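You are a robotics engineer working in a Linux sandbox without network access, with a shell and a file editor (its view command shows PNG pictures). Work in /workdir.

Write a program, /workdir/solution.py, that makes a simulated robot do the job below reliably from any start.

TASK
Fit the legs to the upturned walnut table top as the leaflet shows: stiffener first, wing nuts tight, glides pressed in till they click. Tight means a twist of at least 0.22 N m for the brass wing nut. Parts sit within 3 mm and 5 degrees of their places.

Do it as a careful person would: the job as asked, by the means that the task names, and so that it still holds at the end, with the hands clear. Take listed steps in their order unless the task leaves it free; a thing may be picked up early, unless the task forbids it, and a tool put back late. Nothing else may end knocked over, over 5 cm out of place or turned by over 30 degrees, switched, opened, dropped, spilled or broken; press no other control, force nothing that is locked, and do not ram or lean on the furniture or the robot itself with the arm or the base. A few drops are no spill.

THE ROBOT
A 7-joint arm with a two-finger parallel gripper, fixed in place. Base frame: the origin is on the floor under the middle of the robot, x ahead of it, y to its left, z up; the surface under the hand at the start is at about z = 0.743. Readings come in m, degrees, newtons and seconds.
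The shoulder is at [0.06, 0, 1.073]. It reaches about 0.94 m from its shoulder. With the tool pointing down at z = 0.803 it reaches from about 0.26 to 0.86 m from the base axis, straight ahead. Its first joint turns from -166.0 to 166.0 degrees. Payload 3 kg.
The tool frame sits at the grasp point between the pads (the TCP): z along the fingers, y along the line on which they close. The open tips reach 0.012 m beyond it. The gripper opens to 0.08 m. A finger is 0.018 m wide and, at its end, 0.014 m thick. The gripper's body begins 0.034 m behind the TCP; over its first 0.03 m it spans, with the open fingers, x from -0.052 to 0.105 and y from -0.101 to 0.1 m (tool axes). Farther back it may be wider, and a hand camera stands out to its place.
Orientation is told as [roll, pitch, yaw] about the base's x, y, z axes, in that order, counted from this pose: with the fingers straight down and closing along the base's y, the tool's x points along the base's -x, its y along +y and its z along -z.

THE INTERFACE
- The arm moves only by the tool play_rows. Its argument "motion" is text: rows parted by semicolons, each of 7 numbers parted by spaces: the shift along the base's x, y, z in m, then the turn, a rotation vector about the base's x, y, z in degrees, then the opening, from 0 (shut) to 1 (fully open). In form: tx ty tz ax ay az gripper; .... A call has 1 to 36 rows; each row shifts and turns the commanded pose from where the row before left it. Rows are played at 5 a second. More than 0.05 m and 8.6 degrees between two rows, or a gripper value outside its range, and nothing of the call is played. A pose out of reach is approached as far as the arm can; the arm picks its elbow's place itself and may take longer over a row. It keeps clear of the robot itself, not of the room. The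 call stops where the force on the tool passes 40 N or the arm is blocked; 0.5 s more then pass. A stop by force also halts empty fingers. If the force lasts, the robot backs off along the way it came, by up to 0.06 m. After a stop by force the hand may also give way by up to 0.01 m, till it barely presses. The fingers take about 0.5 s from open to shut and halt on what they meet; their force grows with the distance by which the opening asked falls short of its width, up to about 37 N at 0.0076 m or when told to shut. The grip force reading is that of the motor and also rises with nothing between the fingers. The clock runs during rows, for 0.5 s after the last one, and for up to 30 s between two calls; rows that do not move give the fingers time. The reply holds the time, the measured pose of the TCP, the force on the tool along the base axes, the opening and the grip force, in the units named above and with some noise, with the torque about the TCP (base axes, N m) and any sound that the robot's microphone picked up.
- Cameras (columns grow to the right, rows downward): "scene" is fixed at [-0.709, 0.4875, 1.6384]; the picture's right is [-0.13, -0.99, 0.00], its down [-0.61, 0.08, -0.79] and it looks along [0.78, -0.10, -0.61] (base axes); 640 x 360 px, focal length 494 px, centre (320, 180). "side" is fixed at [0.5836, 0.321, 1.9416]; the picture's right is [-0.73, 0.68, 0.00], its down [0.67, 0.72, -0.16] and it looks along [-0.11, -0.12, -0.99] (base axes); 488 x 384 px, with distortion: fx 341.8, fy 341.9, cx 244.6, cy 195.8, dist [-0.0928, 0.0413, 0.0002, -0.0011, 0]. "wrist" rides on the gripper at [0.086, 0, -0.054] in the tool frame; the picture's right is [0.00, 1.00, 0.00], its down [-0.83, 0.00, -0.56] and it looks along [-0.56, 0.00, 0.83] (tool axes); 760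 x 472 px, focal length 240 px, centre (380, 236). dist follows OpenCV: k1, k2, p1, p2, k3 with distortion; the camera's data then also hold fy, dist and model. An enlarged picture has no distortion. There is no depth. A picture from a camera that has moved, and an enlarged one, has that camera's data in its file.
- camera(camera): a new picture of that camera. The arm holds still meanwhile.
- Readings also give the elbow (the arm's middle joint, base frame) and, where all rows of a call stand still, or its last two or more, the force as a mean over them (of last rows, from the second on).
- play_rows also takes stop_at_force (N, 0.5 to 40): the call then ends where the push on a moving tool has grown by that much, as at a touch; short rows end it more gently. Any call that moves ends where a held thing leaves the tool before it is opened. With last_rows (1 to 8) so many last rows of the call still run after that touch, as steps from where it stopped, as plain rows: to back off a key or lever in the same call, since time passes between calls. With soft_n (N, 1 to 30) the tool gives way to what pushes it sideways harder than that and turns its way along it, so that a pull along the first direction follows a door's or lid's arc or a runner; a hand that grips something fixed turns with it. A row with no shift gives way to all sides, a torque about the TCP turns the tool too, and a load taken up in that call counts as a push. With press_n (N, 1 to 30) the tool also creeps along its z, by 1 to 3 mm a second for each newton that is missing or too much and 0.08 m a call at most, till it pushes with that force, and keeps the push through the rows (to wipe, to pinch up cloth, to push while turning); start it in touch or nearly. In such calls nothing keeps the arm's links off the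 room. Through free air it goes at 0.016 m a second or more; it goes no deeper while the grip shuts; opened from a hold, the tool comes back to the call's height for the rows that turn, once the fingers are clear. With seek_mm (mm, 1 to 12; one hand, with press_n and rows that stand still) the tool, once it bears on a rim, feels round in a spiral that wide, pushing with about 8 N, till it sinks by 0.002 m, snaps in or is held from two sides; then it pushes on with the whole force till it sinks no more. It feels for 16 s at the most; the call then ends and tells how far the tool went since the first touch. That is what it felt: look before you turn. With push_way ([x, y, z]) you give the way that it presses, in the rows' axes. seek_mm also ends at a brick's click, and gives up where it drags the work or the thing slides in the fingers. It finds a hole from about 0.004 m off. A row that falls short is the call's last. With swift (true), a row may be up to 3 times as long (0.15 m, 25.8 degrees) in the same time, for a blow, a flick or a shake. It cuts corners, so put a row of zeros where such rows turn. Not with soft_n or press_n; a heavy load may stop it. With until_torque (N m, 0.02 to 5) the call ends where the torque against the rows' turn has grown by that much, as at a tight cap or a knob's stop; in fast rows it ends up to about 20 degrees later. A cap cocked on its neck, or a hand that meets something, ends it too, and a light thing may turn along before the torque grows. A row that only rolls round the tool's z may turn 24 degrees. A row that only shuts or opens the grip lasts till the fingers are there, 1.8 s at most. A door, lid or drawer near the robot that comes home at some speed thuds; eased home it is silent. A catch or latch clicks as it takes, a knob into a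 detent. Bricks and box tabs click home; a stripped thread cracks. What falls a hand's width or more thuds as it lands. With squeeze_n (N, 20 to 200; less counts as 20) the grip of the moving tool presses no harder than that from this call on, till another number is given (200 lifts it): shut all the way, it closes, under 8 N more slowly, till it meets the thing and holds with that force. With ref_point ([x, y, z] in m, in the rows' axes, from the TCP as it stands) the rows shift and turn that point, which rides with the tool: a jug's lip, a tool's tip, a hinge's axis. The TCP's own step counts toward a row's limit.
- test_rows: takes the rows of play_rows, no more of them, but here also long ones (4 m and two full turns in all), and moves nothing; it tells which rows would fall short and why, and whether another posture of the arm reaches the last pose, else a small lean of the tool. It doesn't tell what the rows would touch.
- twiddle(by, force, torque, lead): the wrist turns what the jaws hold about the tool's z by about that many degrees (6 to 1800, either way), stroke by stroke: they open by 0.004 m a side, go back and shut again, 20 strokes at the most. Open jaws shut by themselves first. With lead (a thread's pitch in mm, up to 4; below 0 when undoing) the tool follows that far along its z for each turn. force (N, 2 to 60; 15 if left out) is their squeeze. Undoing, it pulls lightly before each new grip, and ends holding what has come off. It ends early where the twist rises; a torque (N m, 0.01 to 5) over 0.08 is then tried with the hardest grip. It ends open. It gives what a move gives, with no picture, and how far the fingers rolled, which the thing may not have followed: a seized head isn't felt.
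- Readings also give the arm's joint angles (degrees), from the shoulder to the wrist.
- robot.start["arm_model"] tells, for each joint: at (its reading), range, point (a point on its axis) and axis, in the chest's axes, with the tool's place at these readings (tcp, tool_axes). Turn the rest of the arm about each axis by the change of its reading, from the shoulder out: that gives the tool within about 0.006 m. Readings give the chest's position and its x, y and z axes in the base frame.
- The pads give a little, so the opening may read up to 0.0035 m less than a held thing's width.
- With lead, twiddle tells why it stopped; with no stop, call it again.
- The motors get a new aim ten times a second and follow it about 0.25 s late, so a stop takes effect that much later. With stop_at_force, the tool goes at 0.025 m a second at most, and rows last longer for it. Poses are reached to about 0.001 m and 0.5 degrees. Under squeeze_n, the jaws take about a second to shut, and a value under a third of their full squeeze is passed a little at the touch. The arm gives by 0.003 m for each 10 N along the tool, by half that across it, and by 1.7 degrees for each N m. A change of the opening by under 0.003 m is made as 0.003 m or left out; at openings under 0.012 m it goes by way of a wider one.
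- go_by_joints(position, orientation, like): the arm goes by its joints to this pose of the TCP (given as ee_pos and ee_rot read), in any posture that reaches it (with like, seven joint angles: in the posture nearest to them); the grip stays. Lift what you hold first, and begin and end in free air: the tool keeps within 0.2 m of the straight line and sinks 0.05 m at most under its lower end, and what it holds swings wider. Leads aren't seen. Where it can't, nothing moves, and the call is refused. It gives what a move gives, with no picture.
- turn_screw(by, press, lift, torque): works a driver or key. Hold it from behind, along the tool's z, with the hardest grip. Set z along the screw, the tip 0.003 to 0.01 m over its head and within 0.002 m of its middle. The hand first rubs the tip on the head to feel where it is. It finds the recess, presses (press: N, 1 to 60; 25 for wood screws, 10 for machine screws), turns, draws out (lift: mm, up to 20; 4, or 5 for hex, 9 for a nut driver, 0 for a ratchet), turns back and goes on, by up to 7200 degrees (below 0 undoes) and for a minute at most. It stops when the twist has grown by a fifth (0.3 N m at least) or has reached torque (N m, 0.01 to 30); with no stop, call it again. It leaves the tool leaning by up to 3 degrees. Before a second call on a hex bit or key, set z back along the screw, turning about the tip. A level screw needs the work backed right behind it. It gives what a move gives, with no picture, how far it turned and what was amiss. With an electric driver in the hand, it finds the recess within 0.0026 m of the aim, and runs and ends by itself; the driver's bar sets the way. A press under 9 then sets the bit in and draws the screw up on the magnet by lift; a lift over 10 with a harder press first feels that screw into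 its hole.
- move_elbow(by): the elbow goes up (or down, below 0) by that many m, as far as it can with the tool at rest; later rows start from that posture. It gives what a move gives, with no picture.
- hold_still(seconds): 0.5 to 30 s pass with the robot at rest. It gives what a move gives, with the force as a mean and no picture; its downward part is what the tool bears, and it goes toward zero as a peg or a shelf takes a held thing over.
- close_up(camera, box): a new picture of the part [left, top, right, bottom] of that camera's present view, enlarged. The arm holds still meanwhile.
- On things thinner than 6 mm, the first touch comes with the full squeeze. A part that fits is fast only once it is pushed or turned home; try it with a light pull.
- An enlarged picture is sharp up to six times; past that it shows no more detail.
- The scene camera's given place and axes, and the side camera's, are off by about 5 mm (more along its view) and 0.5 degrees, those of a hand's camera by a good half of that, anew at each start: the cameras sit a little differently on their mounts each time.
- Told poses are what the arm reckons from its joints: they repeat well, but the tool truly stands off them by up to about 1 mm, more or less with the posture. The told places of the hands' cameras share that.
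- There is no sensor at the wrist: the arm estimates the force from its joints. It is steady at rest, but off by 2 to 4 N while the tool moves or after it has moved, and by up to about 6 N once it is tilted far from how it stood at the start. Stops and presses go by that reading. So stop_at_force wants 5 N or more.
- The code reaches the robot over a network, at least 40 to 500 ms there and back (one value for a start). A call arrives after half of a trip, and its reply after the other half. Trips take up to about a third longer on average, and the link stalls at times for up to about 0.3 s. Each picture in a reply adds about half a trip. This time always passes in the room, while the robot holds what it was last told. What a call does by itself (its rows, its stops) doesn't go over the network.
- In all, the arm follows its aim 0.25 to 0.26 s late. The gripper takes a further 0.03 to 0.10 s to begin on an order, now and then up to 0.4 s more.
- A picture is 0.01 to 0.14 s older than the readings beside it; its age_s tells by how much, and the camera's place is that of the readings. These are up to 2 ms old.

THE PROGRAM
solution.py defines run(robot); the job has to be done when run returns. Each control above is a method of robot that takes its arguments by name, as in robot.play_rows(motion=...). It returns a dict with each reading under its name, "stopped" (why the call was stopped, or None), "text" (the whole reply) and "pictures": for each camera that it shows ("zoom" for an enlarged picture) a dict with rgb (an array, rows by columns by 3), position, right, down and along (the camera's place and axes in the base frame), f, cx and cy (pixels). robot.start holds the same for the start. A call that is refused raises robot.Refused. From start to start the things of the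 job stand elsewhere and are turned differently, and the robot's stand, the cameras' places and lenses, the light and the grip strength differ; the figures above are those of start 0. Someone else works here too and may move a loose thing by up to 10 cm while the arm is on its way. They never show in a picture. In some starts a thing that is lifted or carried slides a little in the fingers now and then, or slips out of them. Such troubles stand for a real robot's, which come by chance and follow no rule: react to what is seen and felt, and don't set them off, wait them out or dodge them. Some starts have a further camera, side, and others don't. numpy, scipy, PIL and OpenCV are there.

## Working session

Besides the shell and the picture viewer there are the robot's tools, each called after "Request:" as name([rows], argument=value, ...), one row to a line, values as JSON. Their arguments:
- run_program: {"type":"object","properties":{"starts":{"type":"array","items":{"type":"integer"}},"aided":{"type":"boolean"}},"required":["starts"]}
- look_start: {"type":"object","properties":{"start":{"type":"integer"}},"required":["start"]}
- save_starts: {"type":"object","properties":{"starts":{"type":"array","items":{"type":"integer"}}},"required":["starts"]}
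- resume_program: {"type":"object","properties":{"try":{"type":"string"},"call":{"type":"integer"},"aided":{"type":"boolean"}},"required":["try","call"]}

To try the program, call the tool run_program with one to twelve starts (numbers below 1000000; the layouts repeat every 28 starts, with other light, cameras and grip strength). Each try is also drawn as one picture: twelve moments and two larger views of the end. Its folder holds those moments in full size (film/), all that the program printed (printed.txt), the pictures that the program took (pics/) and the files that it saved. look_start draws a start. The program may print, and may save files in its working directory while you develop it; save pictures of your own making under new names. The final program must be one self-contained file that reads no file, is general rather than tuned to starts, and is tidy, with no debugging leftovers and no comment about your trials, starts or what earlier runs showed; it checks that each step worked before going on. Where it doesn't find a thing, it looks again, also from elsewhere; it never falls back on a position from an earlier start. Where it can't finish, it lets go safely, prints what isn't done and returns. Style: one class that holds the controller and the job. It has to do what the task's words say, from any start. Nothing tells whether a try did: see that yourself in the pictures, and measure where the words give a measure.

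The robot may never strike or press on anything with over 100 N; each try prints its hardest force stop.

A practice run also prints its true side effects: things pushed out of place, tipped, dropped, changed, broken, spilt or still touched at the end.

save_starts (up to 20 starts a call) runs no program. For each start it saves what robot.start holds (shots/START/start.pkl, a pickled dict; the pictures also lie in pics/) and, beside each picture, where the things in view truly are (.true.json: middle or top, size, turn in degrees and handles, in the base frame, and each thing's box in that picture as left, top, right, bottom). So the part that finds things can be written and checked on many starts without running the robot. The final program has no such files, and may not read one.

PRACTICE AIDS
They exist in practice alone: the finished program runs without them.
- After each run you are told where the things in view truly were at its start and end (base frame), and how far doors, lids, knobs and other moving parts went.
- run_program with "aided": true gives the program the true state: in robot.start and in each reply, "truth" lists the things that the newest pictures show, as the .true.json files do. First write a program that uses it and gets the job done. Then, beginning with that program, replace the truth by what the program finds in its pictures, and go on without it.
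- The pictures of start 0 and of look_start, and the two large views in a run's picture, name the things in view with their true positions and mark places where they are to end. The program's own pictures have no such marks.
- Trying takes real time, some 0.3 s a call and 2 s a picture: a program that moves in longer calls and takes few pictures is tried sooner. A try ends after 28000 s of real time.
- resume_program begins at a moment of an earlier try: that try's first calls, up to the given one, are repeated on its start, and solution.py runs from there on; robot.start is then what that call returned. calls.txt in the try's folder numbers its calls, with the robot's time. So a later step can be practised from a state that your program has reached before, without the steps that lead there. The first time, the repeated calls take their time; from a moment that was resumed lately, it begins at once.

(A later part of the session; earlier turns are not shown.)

Request:
run_program(starts=[68,69,70,71,72,73,74,75,76,77,84,92])

```text
start 68: the program ran to its end; ended at 1319 s after 590 calls; force stops 0; side effects: none; picture: runs/062_start68/film.png
truly, at the start (base frame, m): steel stiffener middle [0.707, -0.323, 0.747], turned 171.0 degrees; steel leg frame middle [0.461, 0.34, 0.8], turned -90.0 degrees; steel leg frame middle [0.5, -0.188, 0.8], turned -88.0 degrees; wide washer middle [0.404, 0.42, 0.767], turned -91.0 degrees; wide washer middle [0.464, 0.419, 0.767], turned -91.0 degrees; wide washer middle [0.524, 0.419, 0.767], turned -91.0 degrees; wide washer middle [0.584, 0.418, 0.767], turned -91.0 degrees; brass wing nut middle [0.521, -0.256, 0.75], turned 54.0 degrees; white glide middle [0.684, 0.572, 0.75], turned -79.0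 degrees; brass wing nut middle [0.553, -0.396, 0.75], turned -144.0 degrees; white glide middle [0.678, 0.355, 0.75], turned 16.0 degrees; brass wing nut middle [0.345, -0.282, 0.75], turned 107.0 degrees; white glide middle [0.369, 0.561, 0.75], turned 145.0 degrees; brass wing nut middle [0.708, -0.116, 0.75], turned 162.0 degrees; white glide middle [0.527, 0.558, 0.75], turned -105.0 degrees; walnut table top middle [0.5, 0.08, 0.766], turned -90.0 degrees
truly, at the end (base frame, m): steel stiffener middle [0.5, 0.078, 0.764], turned -90.0 degrees; steel leg frame middle [0.5, 0.224, 0.831], turned -90.0 degrees; steel leg frame middle [0.499, -0.066, 0.831], turned -90.0 degrees; wide washer middle [0.46, -0.066, 0.776], turned 150.0 degrees; wide washer middle [0.461, 0.225, 0.776], turned -60.0 degrees; wide washer middle [0.541, 0.225, 0.776], turned 44.0 degrees; wide washer middle [0.54, -0.066, 0.776], turned -90.0 degrees; brass wing nut middle [0.54, 0.225, 0.787], turned -15.0 degrees; white glide middle [0.373, -0.066, 0.892], turned 12.0 degrees; brass wing nut middle [0.54, -0.065, 0.787], turned 124.0 degrees; white glide middle [0.626, 0.225, 0.892], turned 34.0 degrees; brass wing nut middle [0.46, -0.065, 0.787], turned -166.0 degrees; white glide middle [0.374, 0.224, 0.892], turned 145.0 degrees; brass wing nut middle [0.46, 0.225, 0.787], turned -96.0 degrees; white glide middle [0.625, -0.065, 0.892], turned -164.0 degrees; walnut table top middle [0.5, 0.08, 0.766], turned -90.0 degrees
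The legs are fitted.
calls 590 setbacks 0 1359s

start 69: the program ran to its end; ended at 1108 s after 580 calls; force stops 0; side effects: none; picture: runs/062_start69/film.png
truly, at the start (base frame, m): steel stiffener middle [0.645, 0.127, 0.747], turned 45.0 degrees; steel leg frame middle [0.2, 0.542, 0.8], turned -45.0 degrees; steel leg frame middle [0.696, 0.283, 0.8], turned 136.0 degrees; wide washer middle [0.066, 0.528, 0.767], turned -48.0 degrees; wide washer middle [0.11, 0.567, 0.767], turned -48.0 degrees; wide washer middle [0.155, 0.607, 0.767], turned -48.0 degrees; wide washer middle [0.2, 0.647, 0.767], turned -48.0 degrees; brass wing nut middle [0.641, -0.105, 0.75], turned -83.0 degrees; white glide middle [-0.003, 0.669, 0.75], turned -62.0 degrees; brass wing nut middle [0.488, 0.082, 0.75], turned 21.0 degrees; white glide middle [0.026, 0.461, 0.75], turned 53.0 degrees; brass wing nut middle [0.714, -0.012, 0.75], turned 107.0 degrees; white glide middle [0.346, 0.768, 0.75], turned 82.0 degrees; brass wing nut middle [0.831, 0.172, 0.75], turned 110.0 degrees; white glide middle [-0.073, 0.605, 0.75], turned -15.0 degrees; walnut table top middle [0.368, 0.339, 0.766], turned -45.0 degrees
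truly, at the end (base frame, m): steel stiffener middle [0.368, 0.338, 0.764], turned 135.0 degrees; steel leg frame middle [0.266, 0.44, 0.831], turned -45.0 degrees; steel leg frame middle [0.47, 0.235, 0.831], turned -45.0 degrees; wide washer middle [0.442, 0.207, 0.776], turned 101.0 degrees; wide washer middle [0.237, 0.413, 0.776], turned -3.0 degrees; wide washer middle [0.294, 0.469, 0.776], turned 72.0 degrees; wide washer middle [0.499, 0.263, 0.776], turned -4.0 degrees; brass wing nut middle [0.499, 0.264, 0.787], turned -147.0 degrees; white glide middle [0.559, 0.324, 0.892], turned -107.0 degrees; brass wing nut middle [0.238, 0.413, 0.787], turned 64.0 degrees; white glide middle [0.177, 0.351, 0.892], turned 54.0 degrees; brass wing nut middle [0.442, 0.207, 0.787], turned 53.0 degrees; white glide middle [0.355, 0.529, 0.892], turned -173.0 degrees; brass wing nut middle [0.294, 0.469, 0.787], turned 118.0 degrees; white glide middle [0.38, 0.146, 0.892], turned 0.0 degrees; walnut table top middle [0.368, 0.338, 0.766], turned -45.0 degrees
The legs are fitted.
calls 580 setbacks 0 1187s

start 70: the program ran to its end; ended at 1197 s after 607 calls; force stops 1, the hardest at 40 N; side effects: none; picture: runs/062_start70/film.png
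truly, at the start (base frame, m): steel stiffener middle [0.798, -0.326, 0.747], turned -37.0 degrees; steel leg frame middle [0.5, 0.345, 0.8], turned -91.0 degrees; steel leg frame middle [0.461, -0.215, 0.8], turned -86.0 degrees; wide washer middle [0.43, 0.462, 0.767], turned -91.0 degrees; wide washer middle [0.49, 0.461, 0.767], turned -91.0 degrees; wide washer middle [0.55, 0.46, 0.767], turned -91.0 degrees; wide washer middle [0.61, 0.46, 0.767], turned -91.0 degrees; brass wing nut middle [0.532, -0.291, 0.75], turned 10.0 degrees; white glide middle [0.685, 0.537, 0.75], turned -64.0 degrees; white glide middle [0.69, 0.424, 0.75], turned 168.0 degrees; brass wing nut middle [0.447, -0.382, 0.75], turned -13.0 degrees; white glide middle [0.34, 0.555, 0.75], turned 76.0 degrees; brass wing nut middle [0.72, -0.094, 0.75], turned 101.0 degrees; white glide middle [0.363, 0.447, 0.75], turned 21.0 degrees; fittings holder middle [0.52, 0.489, 0.753], turned -91.0 degrees; walnut table top middle [0.5, 0.08, 0.766], turned -90.0 degrees
truly, at the end (base frame, m): steel stiffener middle [0.5, 0.08, 0.764], turned 90.0 degrees; steel leg frame middle [0.499, 0.225, 0.831], turned -90.0 degrees; steel leg frame middle [0.499, -0.065, 0.831], turned -90.0 degrees; wide washer middle [0.46, -0.066, 0.776], turned 150.0 degrees; wide washer middle [0.46, 0.225, 0.776], turned -60.0 degrees; wide washer middle [0.54, 0.225, 0.776], turned 45.0 degrees; wide washer middle [0.54, -0.065, 0.776], turned -60.0 degrees; brass wing nut middle [0.54, 0.225, 0.787], turned -11.0 degrees; white glide middle [0.625, -0.065, 0.892], turned -79.0 degrees; brass wing nut middle [0.46, -0.065, 0.787], turned 90.0 degrees; white glide middle [0.625, 0.225, 0.892], turned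 168.0 degrees; brass wing nut middle [0.54, -0.065, 0.787], turned 97.0 degrees; white glide middle [0.373, -0.064, 0.892], turned 17.0 degrees; brass wing nut middle [0.46, 0.225, 0.787], turned -169.0 degrees; white glide middle [0.373, 0.226, 0.892], turned 66.0 degrees; walnut table top middle [0.5, 0.08, 0.766], turned -90.0 degrees
The legs are fitted.
calls 607 setbacks 0 1270s

start 71: the program ran to its end; ended at 1233 s after 611 calls; force stops 0; side effects: none; picture: runs/062_start71/film.png
truly, at the start (base frame, m): steel stiffener middle [0.614, 0.165, 0.747], turned 49.0 degrees; steel leg frame middle [0.162, 0.598, 0.8], turned -49.0 degrees; steel leg frame middle [0.623, 0.293, 0.8], turned 138.0 degrees; wide washer middle [-0.016, 0.617, 0.767], turned -58.0 degrees; wide washer middle [0.035, 0.649, 0.767], turned -58.0 degrees; wide washer middle [0.085, 0.682, 0.767], turned -58.0 degrees; wide washer middle [0.136, 0.714, 0.767], turned -58.0 degrees; brass wing nut middle [0.641, 0.001, 0.75], turned 78.0 degrees; white glide middle [0.336, 0.755, 0.75], turned -76.0 degrees; brass wing nut middle [0.742, 0.296, 0.75], turned 139.0 degrees; white glide middle [0.117, 0.4, 0.75], turned -46.0 degrees; brass wing nut middle [0.438, 0.136, 0.75], turned 145.0 degrees; white glide middle [0.199, 0.764, 0.75], turned -57.0 degrees; brass wing nut middle [0.516, 0.147, 0.75], turned -68.0 degrees; white glide middle [0.266, 0.764, 0.75], turned 65.0 degrees; walnut table top middle [0.368, 0.41, 0.766], turned -45.0 degrees
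truly, at the end (base frame, m): steel stiffener middle [0.367, 0.411, 0.764], turned 135.0 degrees; steel leg frame middle [0.265, 0.512, 0.831], turned -45.0 degrees; steel leg frame middle [0.47, 0.306, 0.831], turned -45.0 degrees; wide washer middle [0.498, 0.335, 0.776], turned -163.0 degrees; wide washer middle [0.441, 0.279, 0.776], turned -15.0 degrees; wide washer middle [0.237, 0.484, 0.776], turned -73.0 degrees; wide washer middle [0.294, 0.541, 0.776], turned 77.0 degrees; brass wing nut middle [0.498, 0.336, 0.787], turned 38.0 degrees; white glide middle [0.381, 0.217, 0.892], turned 14.0 degrees; brass wing nut middle [0.442, 0.279, 0.787], turned 59.0 degrees; white glide middle [0.175, 0.423, 0.892], turned 14.0 degrees; brass wing nut middle [0.237, 0.484, 0.787], turned 142.0 degrees; white glide middle [0.558, 0.396, 0.892], turned -83.0 degrees; brass wing nut middle [0.293, 0.541, 0.787], turned 174.0 degrees; white glide middle [0.354, 0.601, 0.892], turned 109.0 degrees; walnut table top middle [0.368, 0.41, 0.766], turned -45.0 degrees
The legs are fitted.
calls 611 setbacks 0 1302s

start 72: the program ran to its end; ended at 1183 s after 640 calls; force stops 0; side effects: none; picture: runs/062_start72/film.png
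truly, at the start (base frame, m): steel stiffener middle [0.647, 0.207, 0.747], turned 53.0 degrees; steel leg frame middle [0.164, 0.57, 0.8], turned -48.0 degrees; steel leg frame middle [0.565, 0.226, 0.8], turned -44.0 degrees; wide washer middle [0.072, 0.592, 0.767], turned -44.0 degrees; wide washer middle [0.114, 0.635, 0.767], turned -44.0 degrees; wide washer middle [0.156, 0.678, 0.767], turned -44.0 degrees; wide washer middle [0.197, 0.721, 0.767], turned -44.0 degrees; brass wing nut middle [0.536, 0.012, 0.75], turned -7.0 degrees; white glide middle [0.084, 0.814, 0.75], turned -177.0 degrees; brass wing nut middle [0.654, 0.066, 0.75], turned -9.0 degrees; white glide middle [0.003, 0.541, 0.75], turned -157.0 degrees; brass wing nut middle [0.716, 0.194, 0.75], turned 56.0 degrees; white glide middle [0.288, 0.77, 0.75], turned -113.0 degrees; brass wing nut middle [0.508, 0.062, 0.75], turned 18.0 degrees; white glide middle [0.019, 0.747, 0.75], turned -11.0 degrees; walnut table top middle [0.368, 0.41, 0.766], turned -45.0 degrees
truly, at the end (base frame, m): steel stiffener middle [0.364, 0.403, 0.764], turned 136.0 degrees; steel leg frame middle [0.26, 0.502, 0.831], turned -44.0 degrees; steel leg frame middle [0.468, 0.302, 0.831], turned -44.0 degrees; wide washer middle [0.441, 0.274, 0.776], turned -166.0 degrees; wide washer middle [0.232, 0.474, 0.776], turned -163.0 degrees; wide washer middle [0.289, 0.532, 0.776], turned 77.0 degrees; wide washer middle [0.497, 0.331, 0.776], turned -12.0 degrees; brass wing nut middle [0.441, 0.273, 0.787], turned 50.0 degrees; white glide middle [0.556, 0.393, 0.892], turned 154.0 degrees; brass wing nut middle [0.497, 0.331, 0.787], turned -22.0 degrees; white glide middle [0.173, 0.411, 0.892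], turned -156.0 degrees; brass wing nut middle [0.288, 0.532, 0.787], turned 132.0 degrees; white glide middle [0.347, 0.593, 0.892], turned -51.0 degrees; brass wing nut middle [0.233, 0.474, 0.787], turned 50.0 degrees; white glide middle [0.381, 0.212, 0.892], turned -10.0 degrees; walnut table top middle [0.365, 0.402, 0.766], turned -44.0 degrees
Setback: stopped in row 3: the held thing left the tool; the commanded pose is now the measured one
The legs are fitted.
calls 640 setbacks 1 1389s

start 73: the program ran to its end; ended at 1285 s after 618 calls; force stops 0; side effects: none; picture: runs/062_start73/film.png
truly, at the start (base frame, m): steel stiffener middle [0.653, 0.03, 0.747], turned 37.0 degrees; steel leg frame middle [0.127, 0.542, 0.8], turned 126.0 degrees; steel leg frame middle [0.527, 0.168, 0.8], turned -44.0 degrees; wide washer middle [0.02, 0.56, 0.767], turned -45.0 degrees; wide washer middle [0.062, 0.602, 0.767], turned -45.0 degrees; wide washer middle [0.105, 0.645, 0.767], turned -45.0 degrees; wide washer middle [0.147, 0.687, 0.767], turned -45.0 degrees; brass wing nut middle [0.435, 0.013, 0.75], turned 171.0 degrees; white glide middle [0.26, 0.683, 0.75], turned 36.0 degrees; brass wing nut middle [0.591, 0.09, 0.75], turned -54.0 degrees; white glide middle [-0.053, 0.666, 0.75], turned -159.0 degrees; brass wing nut middle [0.723, 0.208, 0.75], turned 128.0 degrees; white glide middle [0.298, 0.759, 0.75], turned -151.0 degrees; brass wing nut middle [0.538, 0.054, 0.75], turned 169.0 degrees; white glide middle [0.191, 0.762, 0.75], turned -132.0 degrees; walnut table top middle [0.332, 0.375, 0.766], turned -45.0 degrees
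truly, at the end (base frame, m): steel stiffener middle [0.331, 0.376, 0.764], turned 135.0 degrees; steel leg frame middle [0.23, 0.476, 0.831], turned 135.0 degrees; steel leg frame middle [0.434, 0.271, 0.831], turned -45.0 degrees; wide washer middle [0.407, 0.244, 0.776], turned -11.0 degrees; wide washer middle [0.202, 0.449, 0.776], turned -14.0 degrees; wide washer middle [0.258, 0.505, 0.776], turned 15.0 degrees; wide washer middle [0.463, 0.3, 0.776], turned -15.0 degrees; brass wing nut middle [0.201, 0.449, 0.787], turned -118.0 degrees; white glide middle [0.318, 0.565, 0.892], turned 51.0 degrees; brass wing nut middle [0.258, 0.506, 0.787], turned -24.0 degrees; white glide middle [0.141, 0.387, 0.892], turned -159.0 degrees; brass wing nut middle [0.463, 0.3, 0.787], turned -28.0 degrees; white glide middle [0.523, 0.36, 0.892], turned 164.0 degrees; brass wing nut middle [0.406, 0.244, 0.787], turned -38.0 degrees; white glide middle [0.345, 0.182, 0.892], turned -114.0 degrees; walnut table top middle [0.332, 0.375, 0.766], turned -45.0 degrees
Setback: there is no room to let go of the part as it is held
Setback: the part is no longer where it was
The legs are fitted.
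calls 618 setbacks 2 1300s

start 74: the program ran to its end; ended at 1408 s after 705 calls; force stops 0; side effects: none; picture: runs/062_start74/film.png
truly, at the start (base frame, m): steel stiffener middle [0.733, 0.103, 0.747], turned 46.0 degrees; steel leg frame middle [0.267, 0.469, 0.8], turned 140.0 degrees; steel leg frame middle [0.626, 0.081, 0.8], turned -44.0 degrees; wide washer middle [0.142, 0.463, 0.767], turned -45.0 degrees; wide washer middle [0.184, 0.506, 0.767], turned -45.0 degrees; wide washer middle [0.227, 0.548, 0.767], turned -45.0 degrees; wide washer middle [0.269, 0.59, 0.767], turned -45.0 degrees; white glide middle [0.118, 0.682, 0.75], turned -112.0 degrees; white glide middle [0.147, 0.641, 0.75], turned -39.0 degrees; brass wing nut middle [0.677, 0.271, 0.75], turned 139.0 degrees; white glide middle [0.043, 0.57, 0.75], turned 111.0 degrees; white glide middle [0.187, 0.684, 0.75], turned 28.0 degrees; fittings holder middle [0.186, 0.547, 0.753], turned -45.0 degrees
truly, at the end (base frame, m): steel stiffener middle [0.439, 0.268, 0.764], turned 135.0 degrees; steel leg frame middle [0.336, 0.37, 0.831], turned 135.0 degrees; steel leg frame middle [0.54, 0.165, 0.831], turned -45.0 degrees; wide washer middle [0.307, 0.343, 0.776], turned 0.0 degrees; wide washer middle [0.513, 0.137, 0.776], turned -14.0 degrees; wide washer middle [0.364, 0.399, 0.776], turned -15.0 degrees; wide washer middle [0.569, 0.195, 0.776], turned -15.0 degrees; brass wing nut middle [0.513, 0.138, 0.787], turned -126.0 degrees; white glide middle [0.629, 0.255, 0.892], turned -126.0 degrees; brass wing nut middle [0.569, 0.194, 0.787], turned -21.0 degrees; white glide middle [0.425, 0.459, 0.892], turned -39.0 degrees; brass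 wing nut middle [0.308, 0.343, 0.787], turned -136.0 degrees; white glide middle [0.246, 0.281, 0.892], turned 81.0 degrees; brass wing nut middle [0.364, 0.399, 0.787], turned -96.0 degrees; white glide middle [0.452, 0.076, 0.892], turned 8.0 degrees; walnut table top middle [0.439, 0.269, 0.766], turned -45.0 degrees
Setback: the part has slipped out of the fingers
The legs are fitted.
calls 705 setbacks 1 1533s

start 75: the program ran to its end; ended at 1190 s after 608 calls; force stops 0; side effects: none; picture: runs/062_start75/film.png
truly, at the start (base frame, m): steel stiffener middle [0.543, -0.382, 0.747], turned -164.0 degrees; steel leg frame middle [0.429, 0.385, 0.8], turned -92.0 degrees; steel leg frame middle [0.408, -0.216, 0.8], turned 94.0 degrees; wide washer middle [0.36, 0.482, 0.767], turned -90.0 degrees; wide washer middle [0.42, 0.482, 0.767], turned -90.0 degrees; wide washer middle [0.48, 0.482, 0.767], turned -90.0 degrees; wide washer middle [0.54, 0.482, 0.767], turned -90.0 degrees; brass wing nut middle [0.393, -0.134, 0.75], turned -1.0 degrees; white glide middle [0.677, 0.493, 0.75], turned -37.0 degrees; brass wing nut middle [0.659, -0.237, 0.75], turned -81.0 degrees; white glide middle [0.687, 0.391, 0.75], turned 150.0 degrees; brass wing nut middle [0.317, -0.303, 0.75], turned -47.0 degrees; white glide middle [0.312, 0.456, 0.75], turned -59.0 degrees; brass wing nut middle [0.631, -0.151, 0.75], turned 18.0 degrees; white glide middle [0.745, 0.426, 0.75], turned -76.0 degrees; walnut table top middle [0.45, 0.13, 0.766], turned -90.0 degrees
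truly, at the end (base frame, m): steel stiffener middle [0.45, 0.131, 0.764], turned -90.0 degrees; steel leg frame middle [0.449, 0.275, 0.831], turned -90.0 degrees; steel leg frame middle [0.449, -0.014, 0.831], turned 90.0 degrees; wide washer middle [0.409, -0.014, 0.776], turned 150.0 degrees; wide washer middle [0.41, 0.275, 0.776], turned 149.0 degrees; wide washer middle [0.49, 0.275, 0.776], turned 45.0 degrees; wide washer middle [0.489, -0.015, 0.776], turned -75.0 degrees; brass wing nut middle [0.41, 0.275, 0.787], turned 17.0 degrees; white glide middle [0.323, -0.014, 0.892], turned 173.0 degrees; brass wing nut middle [0.49, -0.015, 0.787], turned -63.0 degrees; white glide middle [0.575, 0.275, 0.892], turned 134.0 degrees; brass wing nut middle [0.41, -0.015, 0.787], turned 18.0 degrees; white glide middle [0.323, 0.275, 0.892], turned 0.0 degrees; brass wing nut middle [0.49, 0.275, 0.787], turned 80.0 degrees; white glide middle [0.575, -0.014, 0.892], turned 164.0 degrees; walnut table top middle [0.45, 0.13, 0.766], turned -90.0 degrees
Setback: the part is no longer where it was
The legs are fitted.
calls 608 setbacks 1 1322s

start 76: the program ran to its end; ended at 1220 s after 609 calls; force stops 0; side effects: none; picture: runs/062_start76/film.png
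truly, at the start (base frame, m): steel stiffener middle [0.606, -0.323, 0.747], turned -6.0 degrees; steel leg frame middle [0.536, 0.292, 0.8], turned -84.0 degrees; steel leg frame middle [0.558, -0.245, 0.8], turned -90.0 degrees; wide washer middle [0.482, 0.376, 0.767], turned -92.0 degrees; wide washer middle [0.542, 0.374, 0.767], turned -92.0 degrees; wide washer middle [0.602, 0.372, 0.767], turned -92.0 degrees; wide washer middle [0.662, 0.37, 0.767], turned -92.0 degrees; brass wing nut middle [0.481, -0.375, 0.75], turned 165.0 degrees; white glide middle [0.65, 0.51, 0.75], turned -161.0 degrees; brass wing nut middle [0.584, -0.438, 0.75], turned 141.0 degrees; white glide middle [0.369, 0.167, 0.75], turned -41.0 degrees; brass wing nut middle [0.794, -0.426, 0.75], turned 170.0 degrees; white glide middle [0.428, 0.573, 0.75], turned 103.0 degrees; brass wing nut middle [0.39, -0.311, 0.75], turned -47.0 degrees; white glide middle [0.44, 0.508, 0.75], turned 137.0 degrees; walnut table top middle [0.55, 0.03, 0.766], turned -90.0 degrees
truly, at the end (base frame, m): steel stiffener middle [0.55, 0.03, 0.764], turned 90.0 degrees; steel leg frame middle [0.549, 0.175, 0.831], turned -90.0 degrees; steel leg frame middle [0.549, -0.115, 0.831], turned -90.0 degrees; wide washer middle [0.51, -0.116, 0.776], turned 149.0 degrees; wide washer middle [0.51, 0.175, 0.776], turned -62.0 degrees; wide washer middle [0.59, 0.174, 0.776], turned 43.0 degrees; wide washer middle [0.59, -0.115, 0.776], turned -47.0 degrees; brass wing nut middle [0.59, 0.175, 0.787], turned -87.0 degrees; white glide middle [0.675, -0.114, 0.892], turned 169.0 degrees; brass wing nut middle [0.51, -0.115, 0.787], turned 175.0 degrees; white glide middle [0.675, 0.176, 0.892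], turned 35.0 degrees; brass wing nut middle [0.59, -0.115, 0.787], turned -155.0 degrees; white glide middle [0.423, -0.115, 0.892], turned 88.0 degrees; brass wing nut middle [0.51, 0.175, 0.787], turned 19.0 degrees; white glide middle [0.423, 0.175, 0.892], turned 137.0 degrees; walnut table top middle [0.55, 0.03, 0.766], turned -90.0 degrees
The legs are fitted.
calls 609 setbacks 0 1282s

start 77: the program ran to its end; ended at 1168 s after 582 calls; force stops 0; side effects: none; picture: runs/062_start77/film.png
truly, at the start (base frame, m): steel stiffener middle [0.77, 0.183, 0.747], turned 51.0 degrees; steel leg frame middle [0.295, 0.568, 0.8], turned -43.0 degrees; steel leg frame middle [0.768, 0.303, 0.8], turned -46.0 degrees; wide washer middle [0.192, 0.576, 0.767], turned -47.0 degrees; wide washer middle [0.236, 0.616, 0.767], turned -47.0 degrees; wide washer middle [0.28, 0.657, 0.767], turned -47.0 degrees; wide washer middle [0.324, 0.698, 0.767], turned -47.0 degrees; brass wing nut middle [0.794, 0.133, 0.75], turned 32.0 degrees; white glide middle [0.036, 0.623, 0.75], turned -175.0 degrees; brass wing nut middle [0.613, 0.006, 0.75], turned 71.0 degrees; white glide middle [0.14, 0.494, 0.75], turned -137.0 degrees; brass wing nut middle [0.591, 0.134, 0.75], turned 42.0 degrees; white glide middle [0.193, 0.74, 0.75], turned -62.0 degrees; brass wing nut middle [0.727, 0.066, 0.75], turned 25.0 degrees; white glide middle [0.427, 0.713, 0.75], turned -129.0 degrees; walnut table top middle [0.474, 0.375, 0.766], turned -45.0 degrees
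truly, at the end (base frame, m): steel stiffener middle [0.474, 0.375, 0.764], turned 135.0 degrees; steel leg frame middle [0.371, 0.477, 0.831], turned -45.0 degrees; steel leg frame middle [0.578, 0.272, 0.831], turned -45.0 degrees; wide washer middle [0.343, 0.449, 0.776], turned -2.0 degrees; wide washer middle [0.548, 0.244, 0.776], turned -16.0 degrees; wide washer middle [0.4, 0.505, 0.776], turned -3.0 degrees; wide washer middle [0.605, 0.3, 0.776], turned -62.0 degrees; brass wing nut middle [0.605, 0.3, 0.787], turned 44.0 degrees; white glide middle [0.489, 0.183, 0.892], turned 140.0 degrees; brass wing nut middle [0.4, 0.505, 0.787], turned 74.0 degrees; white glide middle [0.282, 0.387, 0.892], turned -152.0 degrees; brass wing nut middle [0.343, 0.449, 0.787], turned 69.0 degrees; white glide middle [0.667, 0.361, 0.892], turned -106.0 degrees; brass wing nut middle [0.548, 0.244, 0.787], turned 44.0 degrees; white glide middle [0.459, 0.566, 0.892], turned -69.0 degrees; walnut table top middle [0.474, 0.374, 0.766], turned -45.0 degrees
The legs are fitted.
calls 582 setbacks 0 1272s

start 84: the program ran to its end; ended at 1225 s after 641 calls; force stops 0; side effects: none; picture: runs/062_start84/film.png
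truly, at the start (base frame, m): steel stiffener middle [0.922, 0.018, 0.747], turned -153.0 degrees; steel leg frame middle [0.222, 0.44, 0.8], turned -45.0 degrees; steel leg frame middle [0.651, 0.084, 0.8], turned -48.0 degrees; wide washer middle [0.1, 0.477, 0.767], turned -46.0 degrees; wide washer middle [0.143, 0.519, 0.767], turned -46.0 degrees; wide washer middle [0.186, 0.561, 0.767], turned -46.0 degrees; wide washer middle [0.228, 0.603, 0.767], turned -46.0 degrees; brass wing nut middle [0.688, 0.02, 0.75], turned 21.0 degrees; white glide middle [0.339, 0.652, 0.75], turned -149.0 degrees; brass wing nut middle [0.799, 0.119, 0.75], turned -50.0 degrees; white glide middle [0.056, 0.399, 0.75], turned 61.0 degrees; brass wing nut middle [0.661, -0.154, 0.75], turned 149.0 degrees; white glide middle [-0.012, 0.537, 0.75], turned 122.0 degrees; brass wing nut middle [0.75, 0.04, 0.75], turned -175.0 degrees; white glide middle [0.194, 0.702, 0.753], turned -1.0 degrees; walnut table top middle [0.438, 0.269, 0.766], turned -45.0 degrees
truly, at the end (base frame, m): steel stiffener middle [0.438, 0.267, 0.764], turned -45.0 degrees; steel leg frame middle [0.334, 0.37, 0.831], turned -45.0 degrees; steel leg frame middle [0.539, 0.166, 0.831], turned 135.0 degrees; wide washer middle [0.512, 0.137, 0.776], turned -15.0 degrees; wide washer middle [0.307, 0.342, 0.776], turned -15.0 degrees; wide washer middle [0.364, 0.398, 0.776], turned -30.0 degrees; wide washer middle [0.569, 0.194, 0.776], turned -17.0 degrees; brass wing nut middle [0.307, 0.342, 0.787], turned 45.0 degrees; white glide middle [0.423, 0.46, 0.892], turned -119.0 degrees; brass wing nut middle [0.363, 0.399, 0.787], turned -22.0 degrees; white glide middle [0.245, 0.281, 0.892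], turned 47.0 degrees; brass wing nut middle [0.569, 0.194, 0.787], turned -156.0 degrees; white glide middle [0.628, 0.255, 0.892], turned 65.0 degrees; brass wing nut middle [0.512, 0.137, 0.787], turned -128.0 degrees; white glide middle [0.45, 0.076, 0.892], turned 112.0 degrees; walnut table top middle [0.438, 0.268, 0.766], turned -45.0 degrees
Setback: the part is no longer where it was
The legs are fitted.
calls 641 setbacks 1 1353s

start 92: the program ran to its end; ended at 1378 s after 674 calls; force stops 0; side effects: none; picture: runs/062_start92/film.png
truly, at the start (base frame, m): steel stiffener middle [0.872, 0.094, 0.747], turned -140.0 degrees; steel leg frame middle [0.32, 0.609, 0.8], turned -44.0 degrees; steel leg frame middle [0.655, 0.184, 0.8], turned -42.0 degrees; wide washer middle [0.161, 0.56, 0.767], turned -45.0 degrees; wide washer middle [0.204, 0.602, 0.767], turned -45.0 degrees; wide washer middle [0.246, 0.645, 0.767], turned -45.0 degrees; wide washer middle [0.289, 0.687, 0.767], turned -45.0 degrees; brass wing nut middle [0.615, 0.048, 0.75], turned 71.0 degrees; white glide middle [0.063, 0.557, 0.75], turned 40.0 degrees; brass wing nut middle [0.69, 0.05, 0.75], turned -36.0 degrees; white glide middle [0.154, 0.785, 0.75], turned -119.0 degrees; brass wing nut middle [0.903, 0.229, 0.75], turned -75.0 degrees; white glide middle [0.211, 0.758, 0.75], turned 86.0 degrees; brass wing nut middle [0.745, -0.076, 0.75], turned 23.0 degrees; white glide middle [0.332, 0.748, 0.75], turned -102.0 degrees; walnut table top middle [0.474, 0.375, 0.766], turned -45.0 degrees
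truly, at the end (base frame, m): steel stiffener middle [0.474, 0.374, 0.764], turned -45.0 degrees; steel leg frame middle [0.373, 0.477, 0.831], turned -45.0 degrees; steel leg frame middle [0.576, 0.271, 0.831], turned -45.0 degrees; wide washer middle [0.548, 0.243, 0.776], turned 0.0 degrees; wide washer middle [0.343, 0.449, 0.776], turned 0.0 degrees; wide washer middle [0.4, 0.505, 0.776], turned -15.0 degrees; wide washer middle [0.605, 0.3, 0.776], turned -30.0 degrees; brass wing nut middle [0.343, 0.449, 0.787], turned 43.0 degrees; white glide middle [0.283, 0.388, 0.892], turned 55.0 degrees; brass wing nut middle [0.4, 0.505, 0.787], turned 39.0 degrees; white glide middle [0.486, 0.183, 0.892], turned -119.0 degrees; brass wing nut middle [0.548, 0.244, 0.787], turned 111.0 degrees; white glide middle [0.665, 0.36, 0.892], turned 11.0 degrees; brass wing nut middle [0.605, 0.3, 0.787], turned 36.0 degrees; white glide middle [0.462, 0.566, 0.892], turned -27.0 degrees; walnut table top middle [0.474, 0.375, 0.766], turned -45.0 degrees
Setback: the part doesn't go into its seat
The legs are fitted.
calls 674 setbacks 1 1411s
```

```bash
cd /workdir; ls; wc -l src/*.py; cat final.sh; cat sb.sh; cat lg.sh; ls -d tries/* 2>/dev/null | tail -15
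```

```text
dev.py
devjob.py
final.sh
layouts.pkl
lg.sh
log.txt
mk.sh
mont.py
pics
runs
sb.sh
shots
solution.py
src
start0
   218 src/find.py
   200 src/geo.py
     9 src/head.py
   883 src/job.py
   121 src/parts.py
   463 src/plan.py
    92 src/vis.py
  1986 total
#!/bin/bash
# final, self-contained build
cd /workdir
{ cat src/head.py src/geo.py src/parts.py src/vis.py src/find.py src/plan.py src/job.py; printf '\n\ndef run(robot):\n    TableFitter(robot).work()\n'; } > solution.py
#!/bin/bash
# sb.sh run [before] [after] : setbacks with context
grep -v "^$\|test every" /workdir/runs/$1/log.txt | grep -v "injected" | sed 's/ | 2nd.*//; s/shown/sh/; s/  */ /g; s/stopped in row \([0-9]*\): the \([a-z]*\).*asked.*/row \1 \2/; s/check_cargo/cc/; s/refind/rf/' | grep -B${2:-2} -A${3:-0} "SETBACK\|INJECT\|PUSH\|STAGE\|fallen\|Error" | cut -c1-${W:-135}
#!/bin/bash
# lg.sh run [from] [to] : condensed log
awk -v a=${2:-0} -v b=${3:-99999} '($1+0>=a && $1+0<=b)' /workdir/runs/$1/log.txt | grep -v "^  \|^Trace\|^$\| scan \|>> take\|   host \|test every" | sed 's/ | 2nd.*//; s/shown/sh/; s/  */ /g; s/stopped in row \([0-9]*\): the \([a-z]*\).*asked.*pos[a-z ]*/row \1 \2/; s/check_cargo/cc/; s/refind/rf/' | cut -c1-${W:-130}
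```

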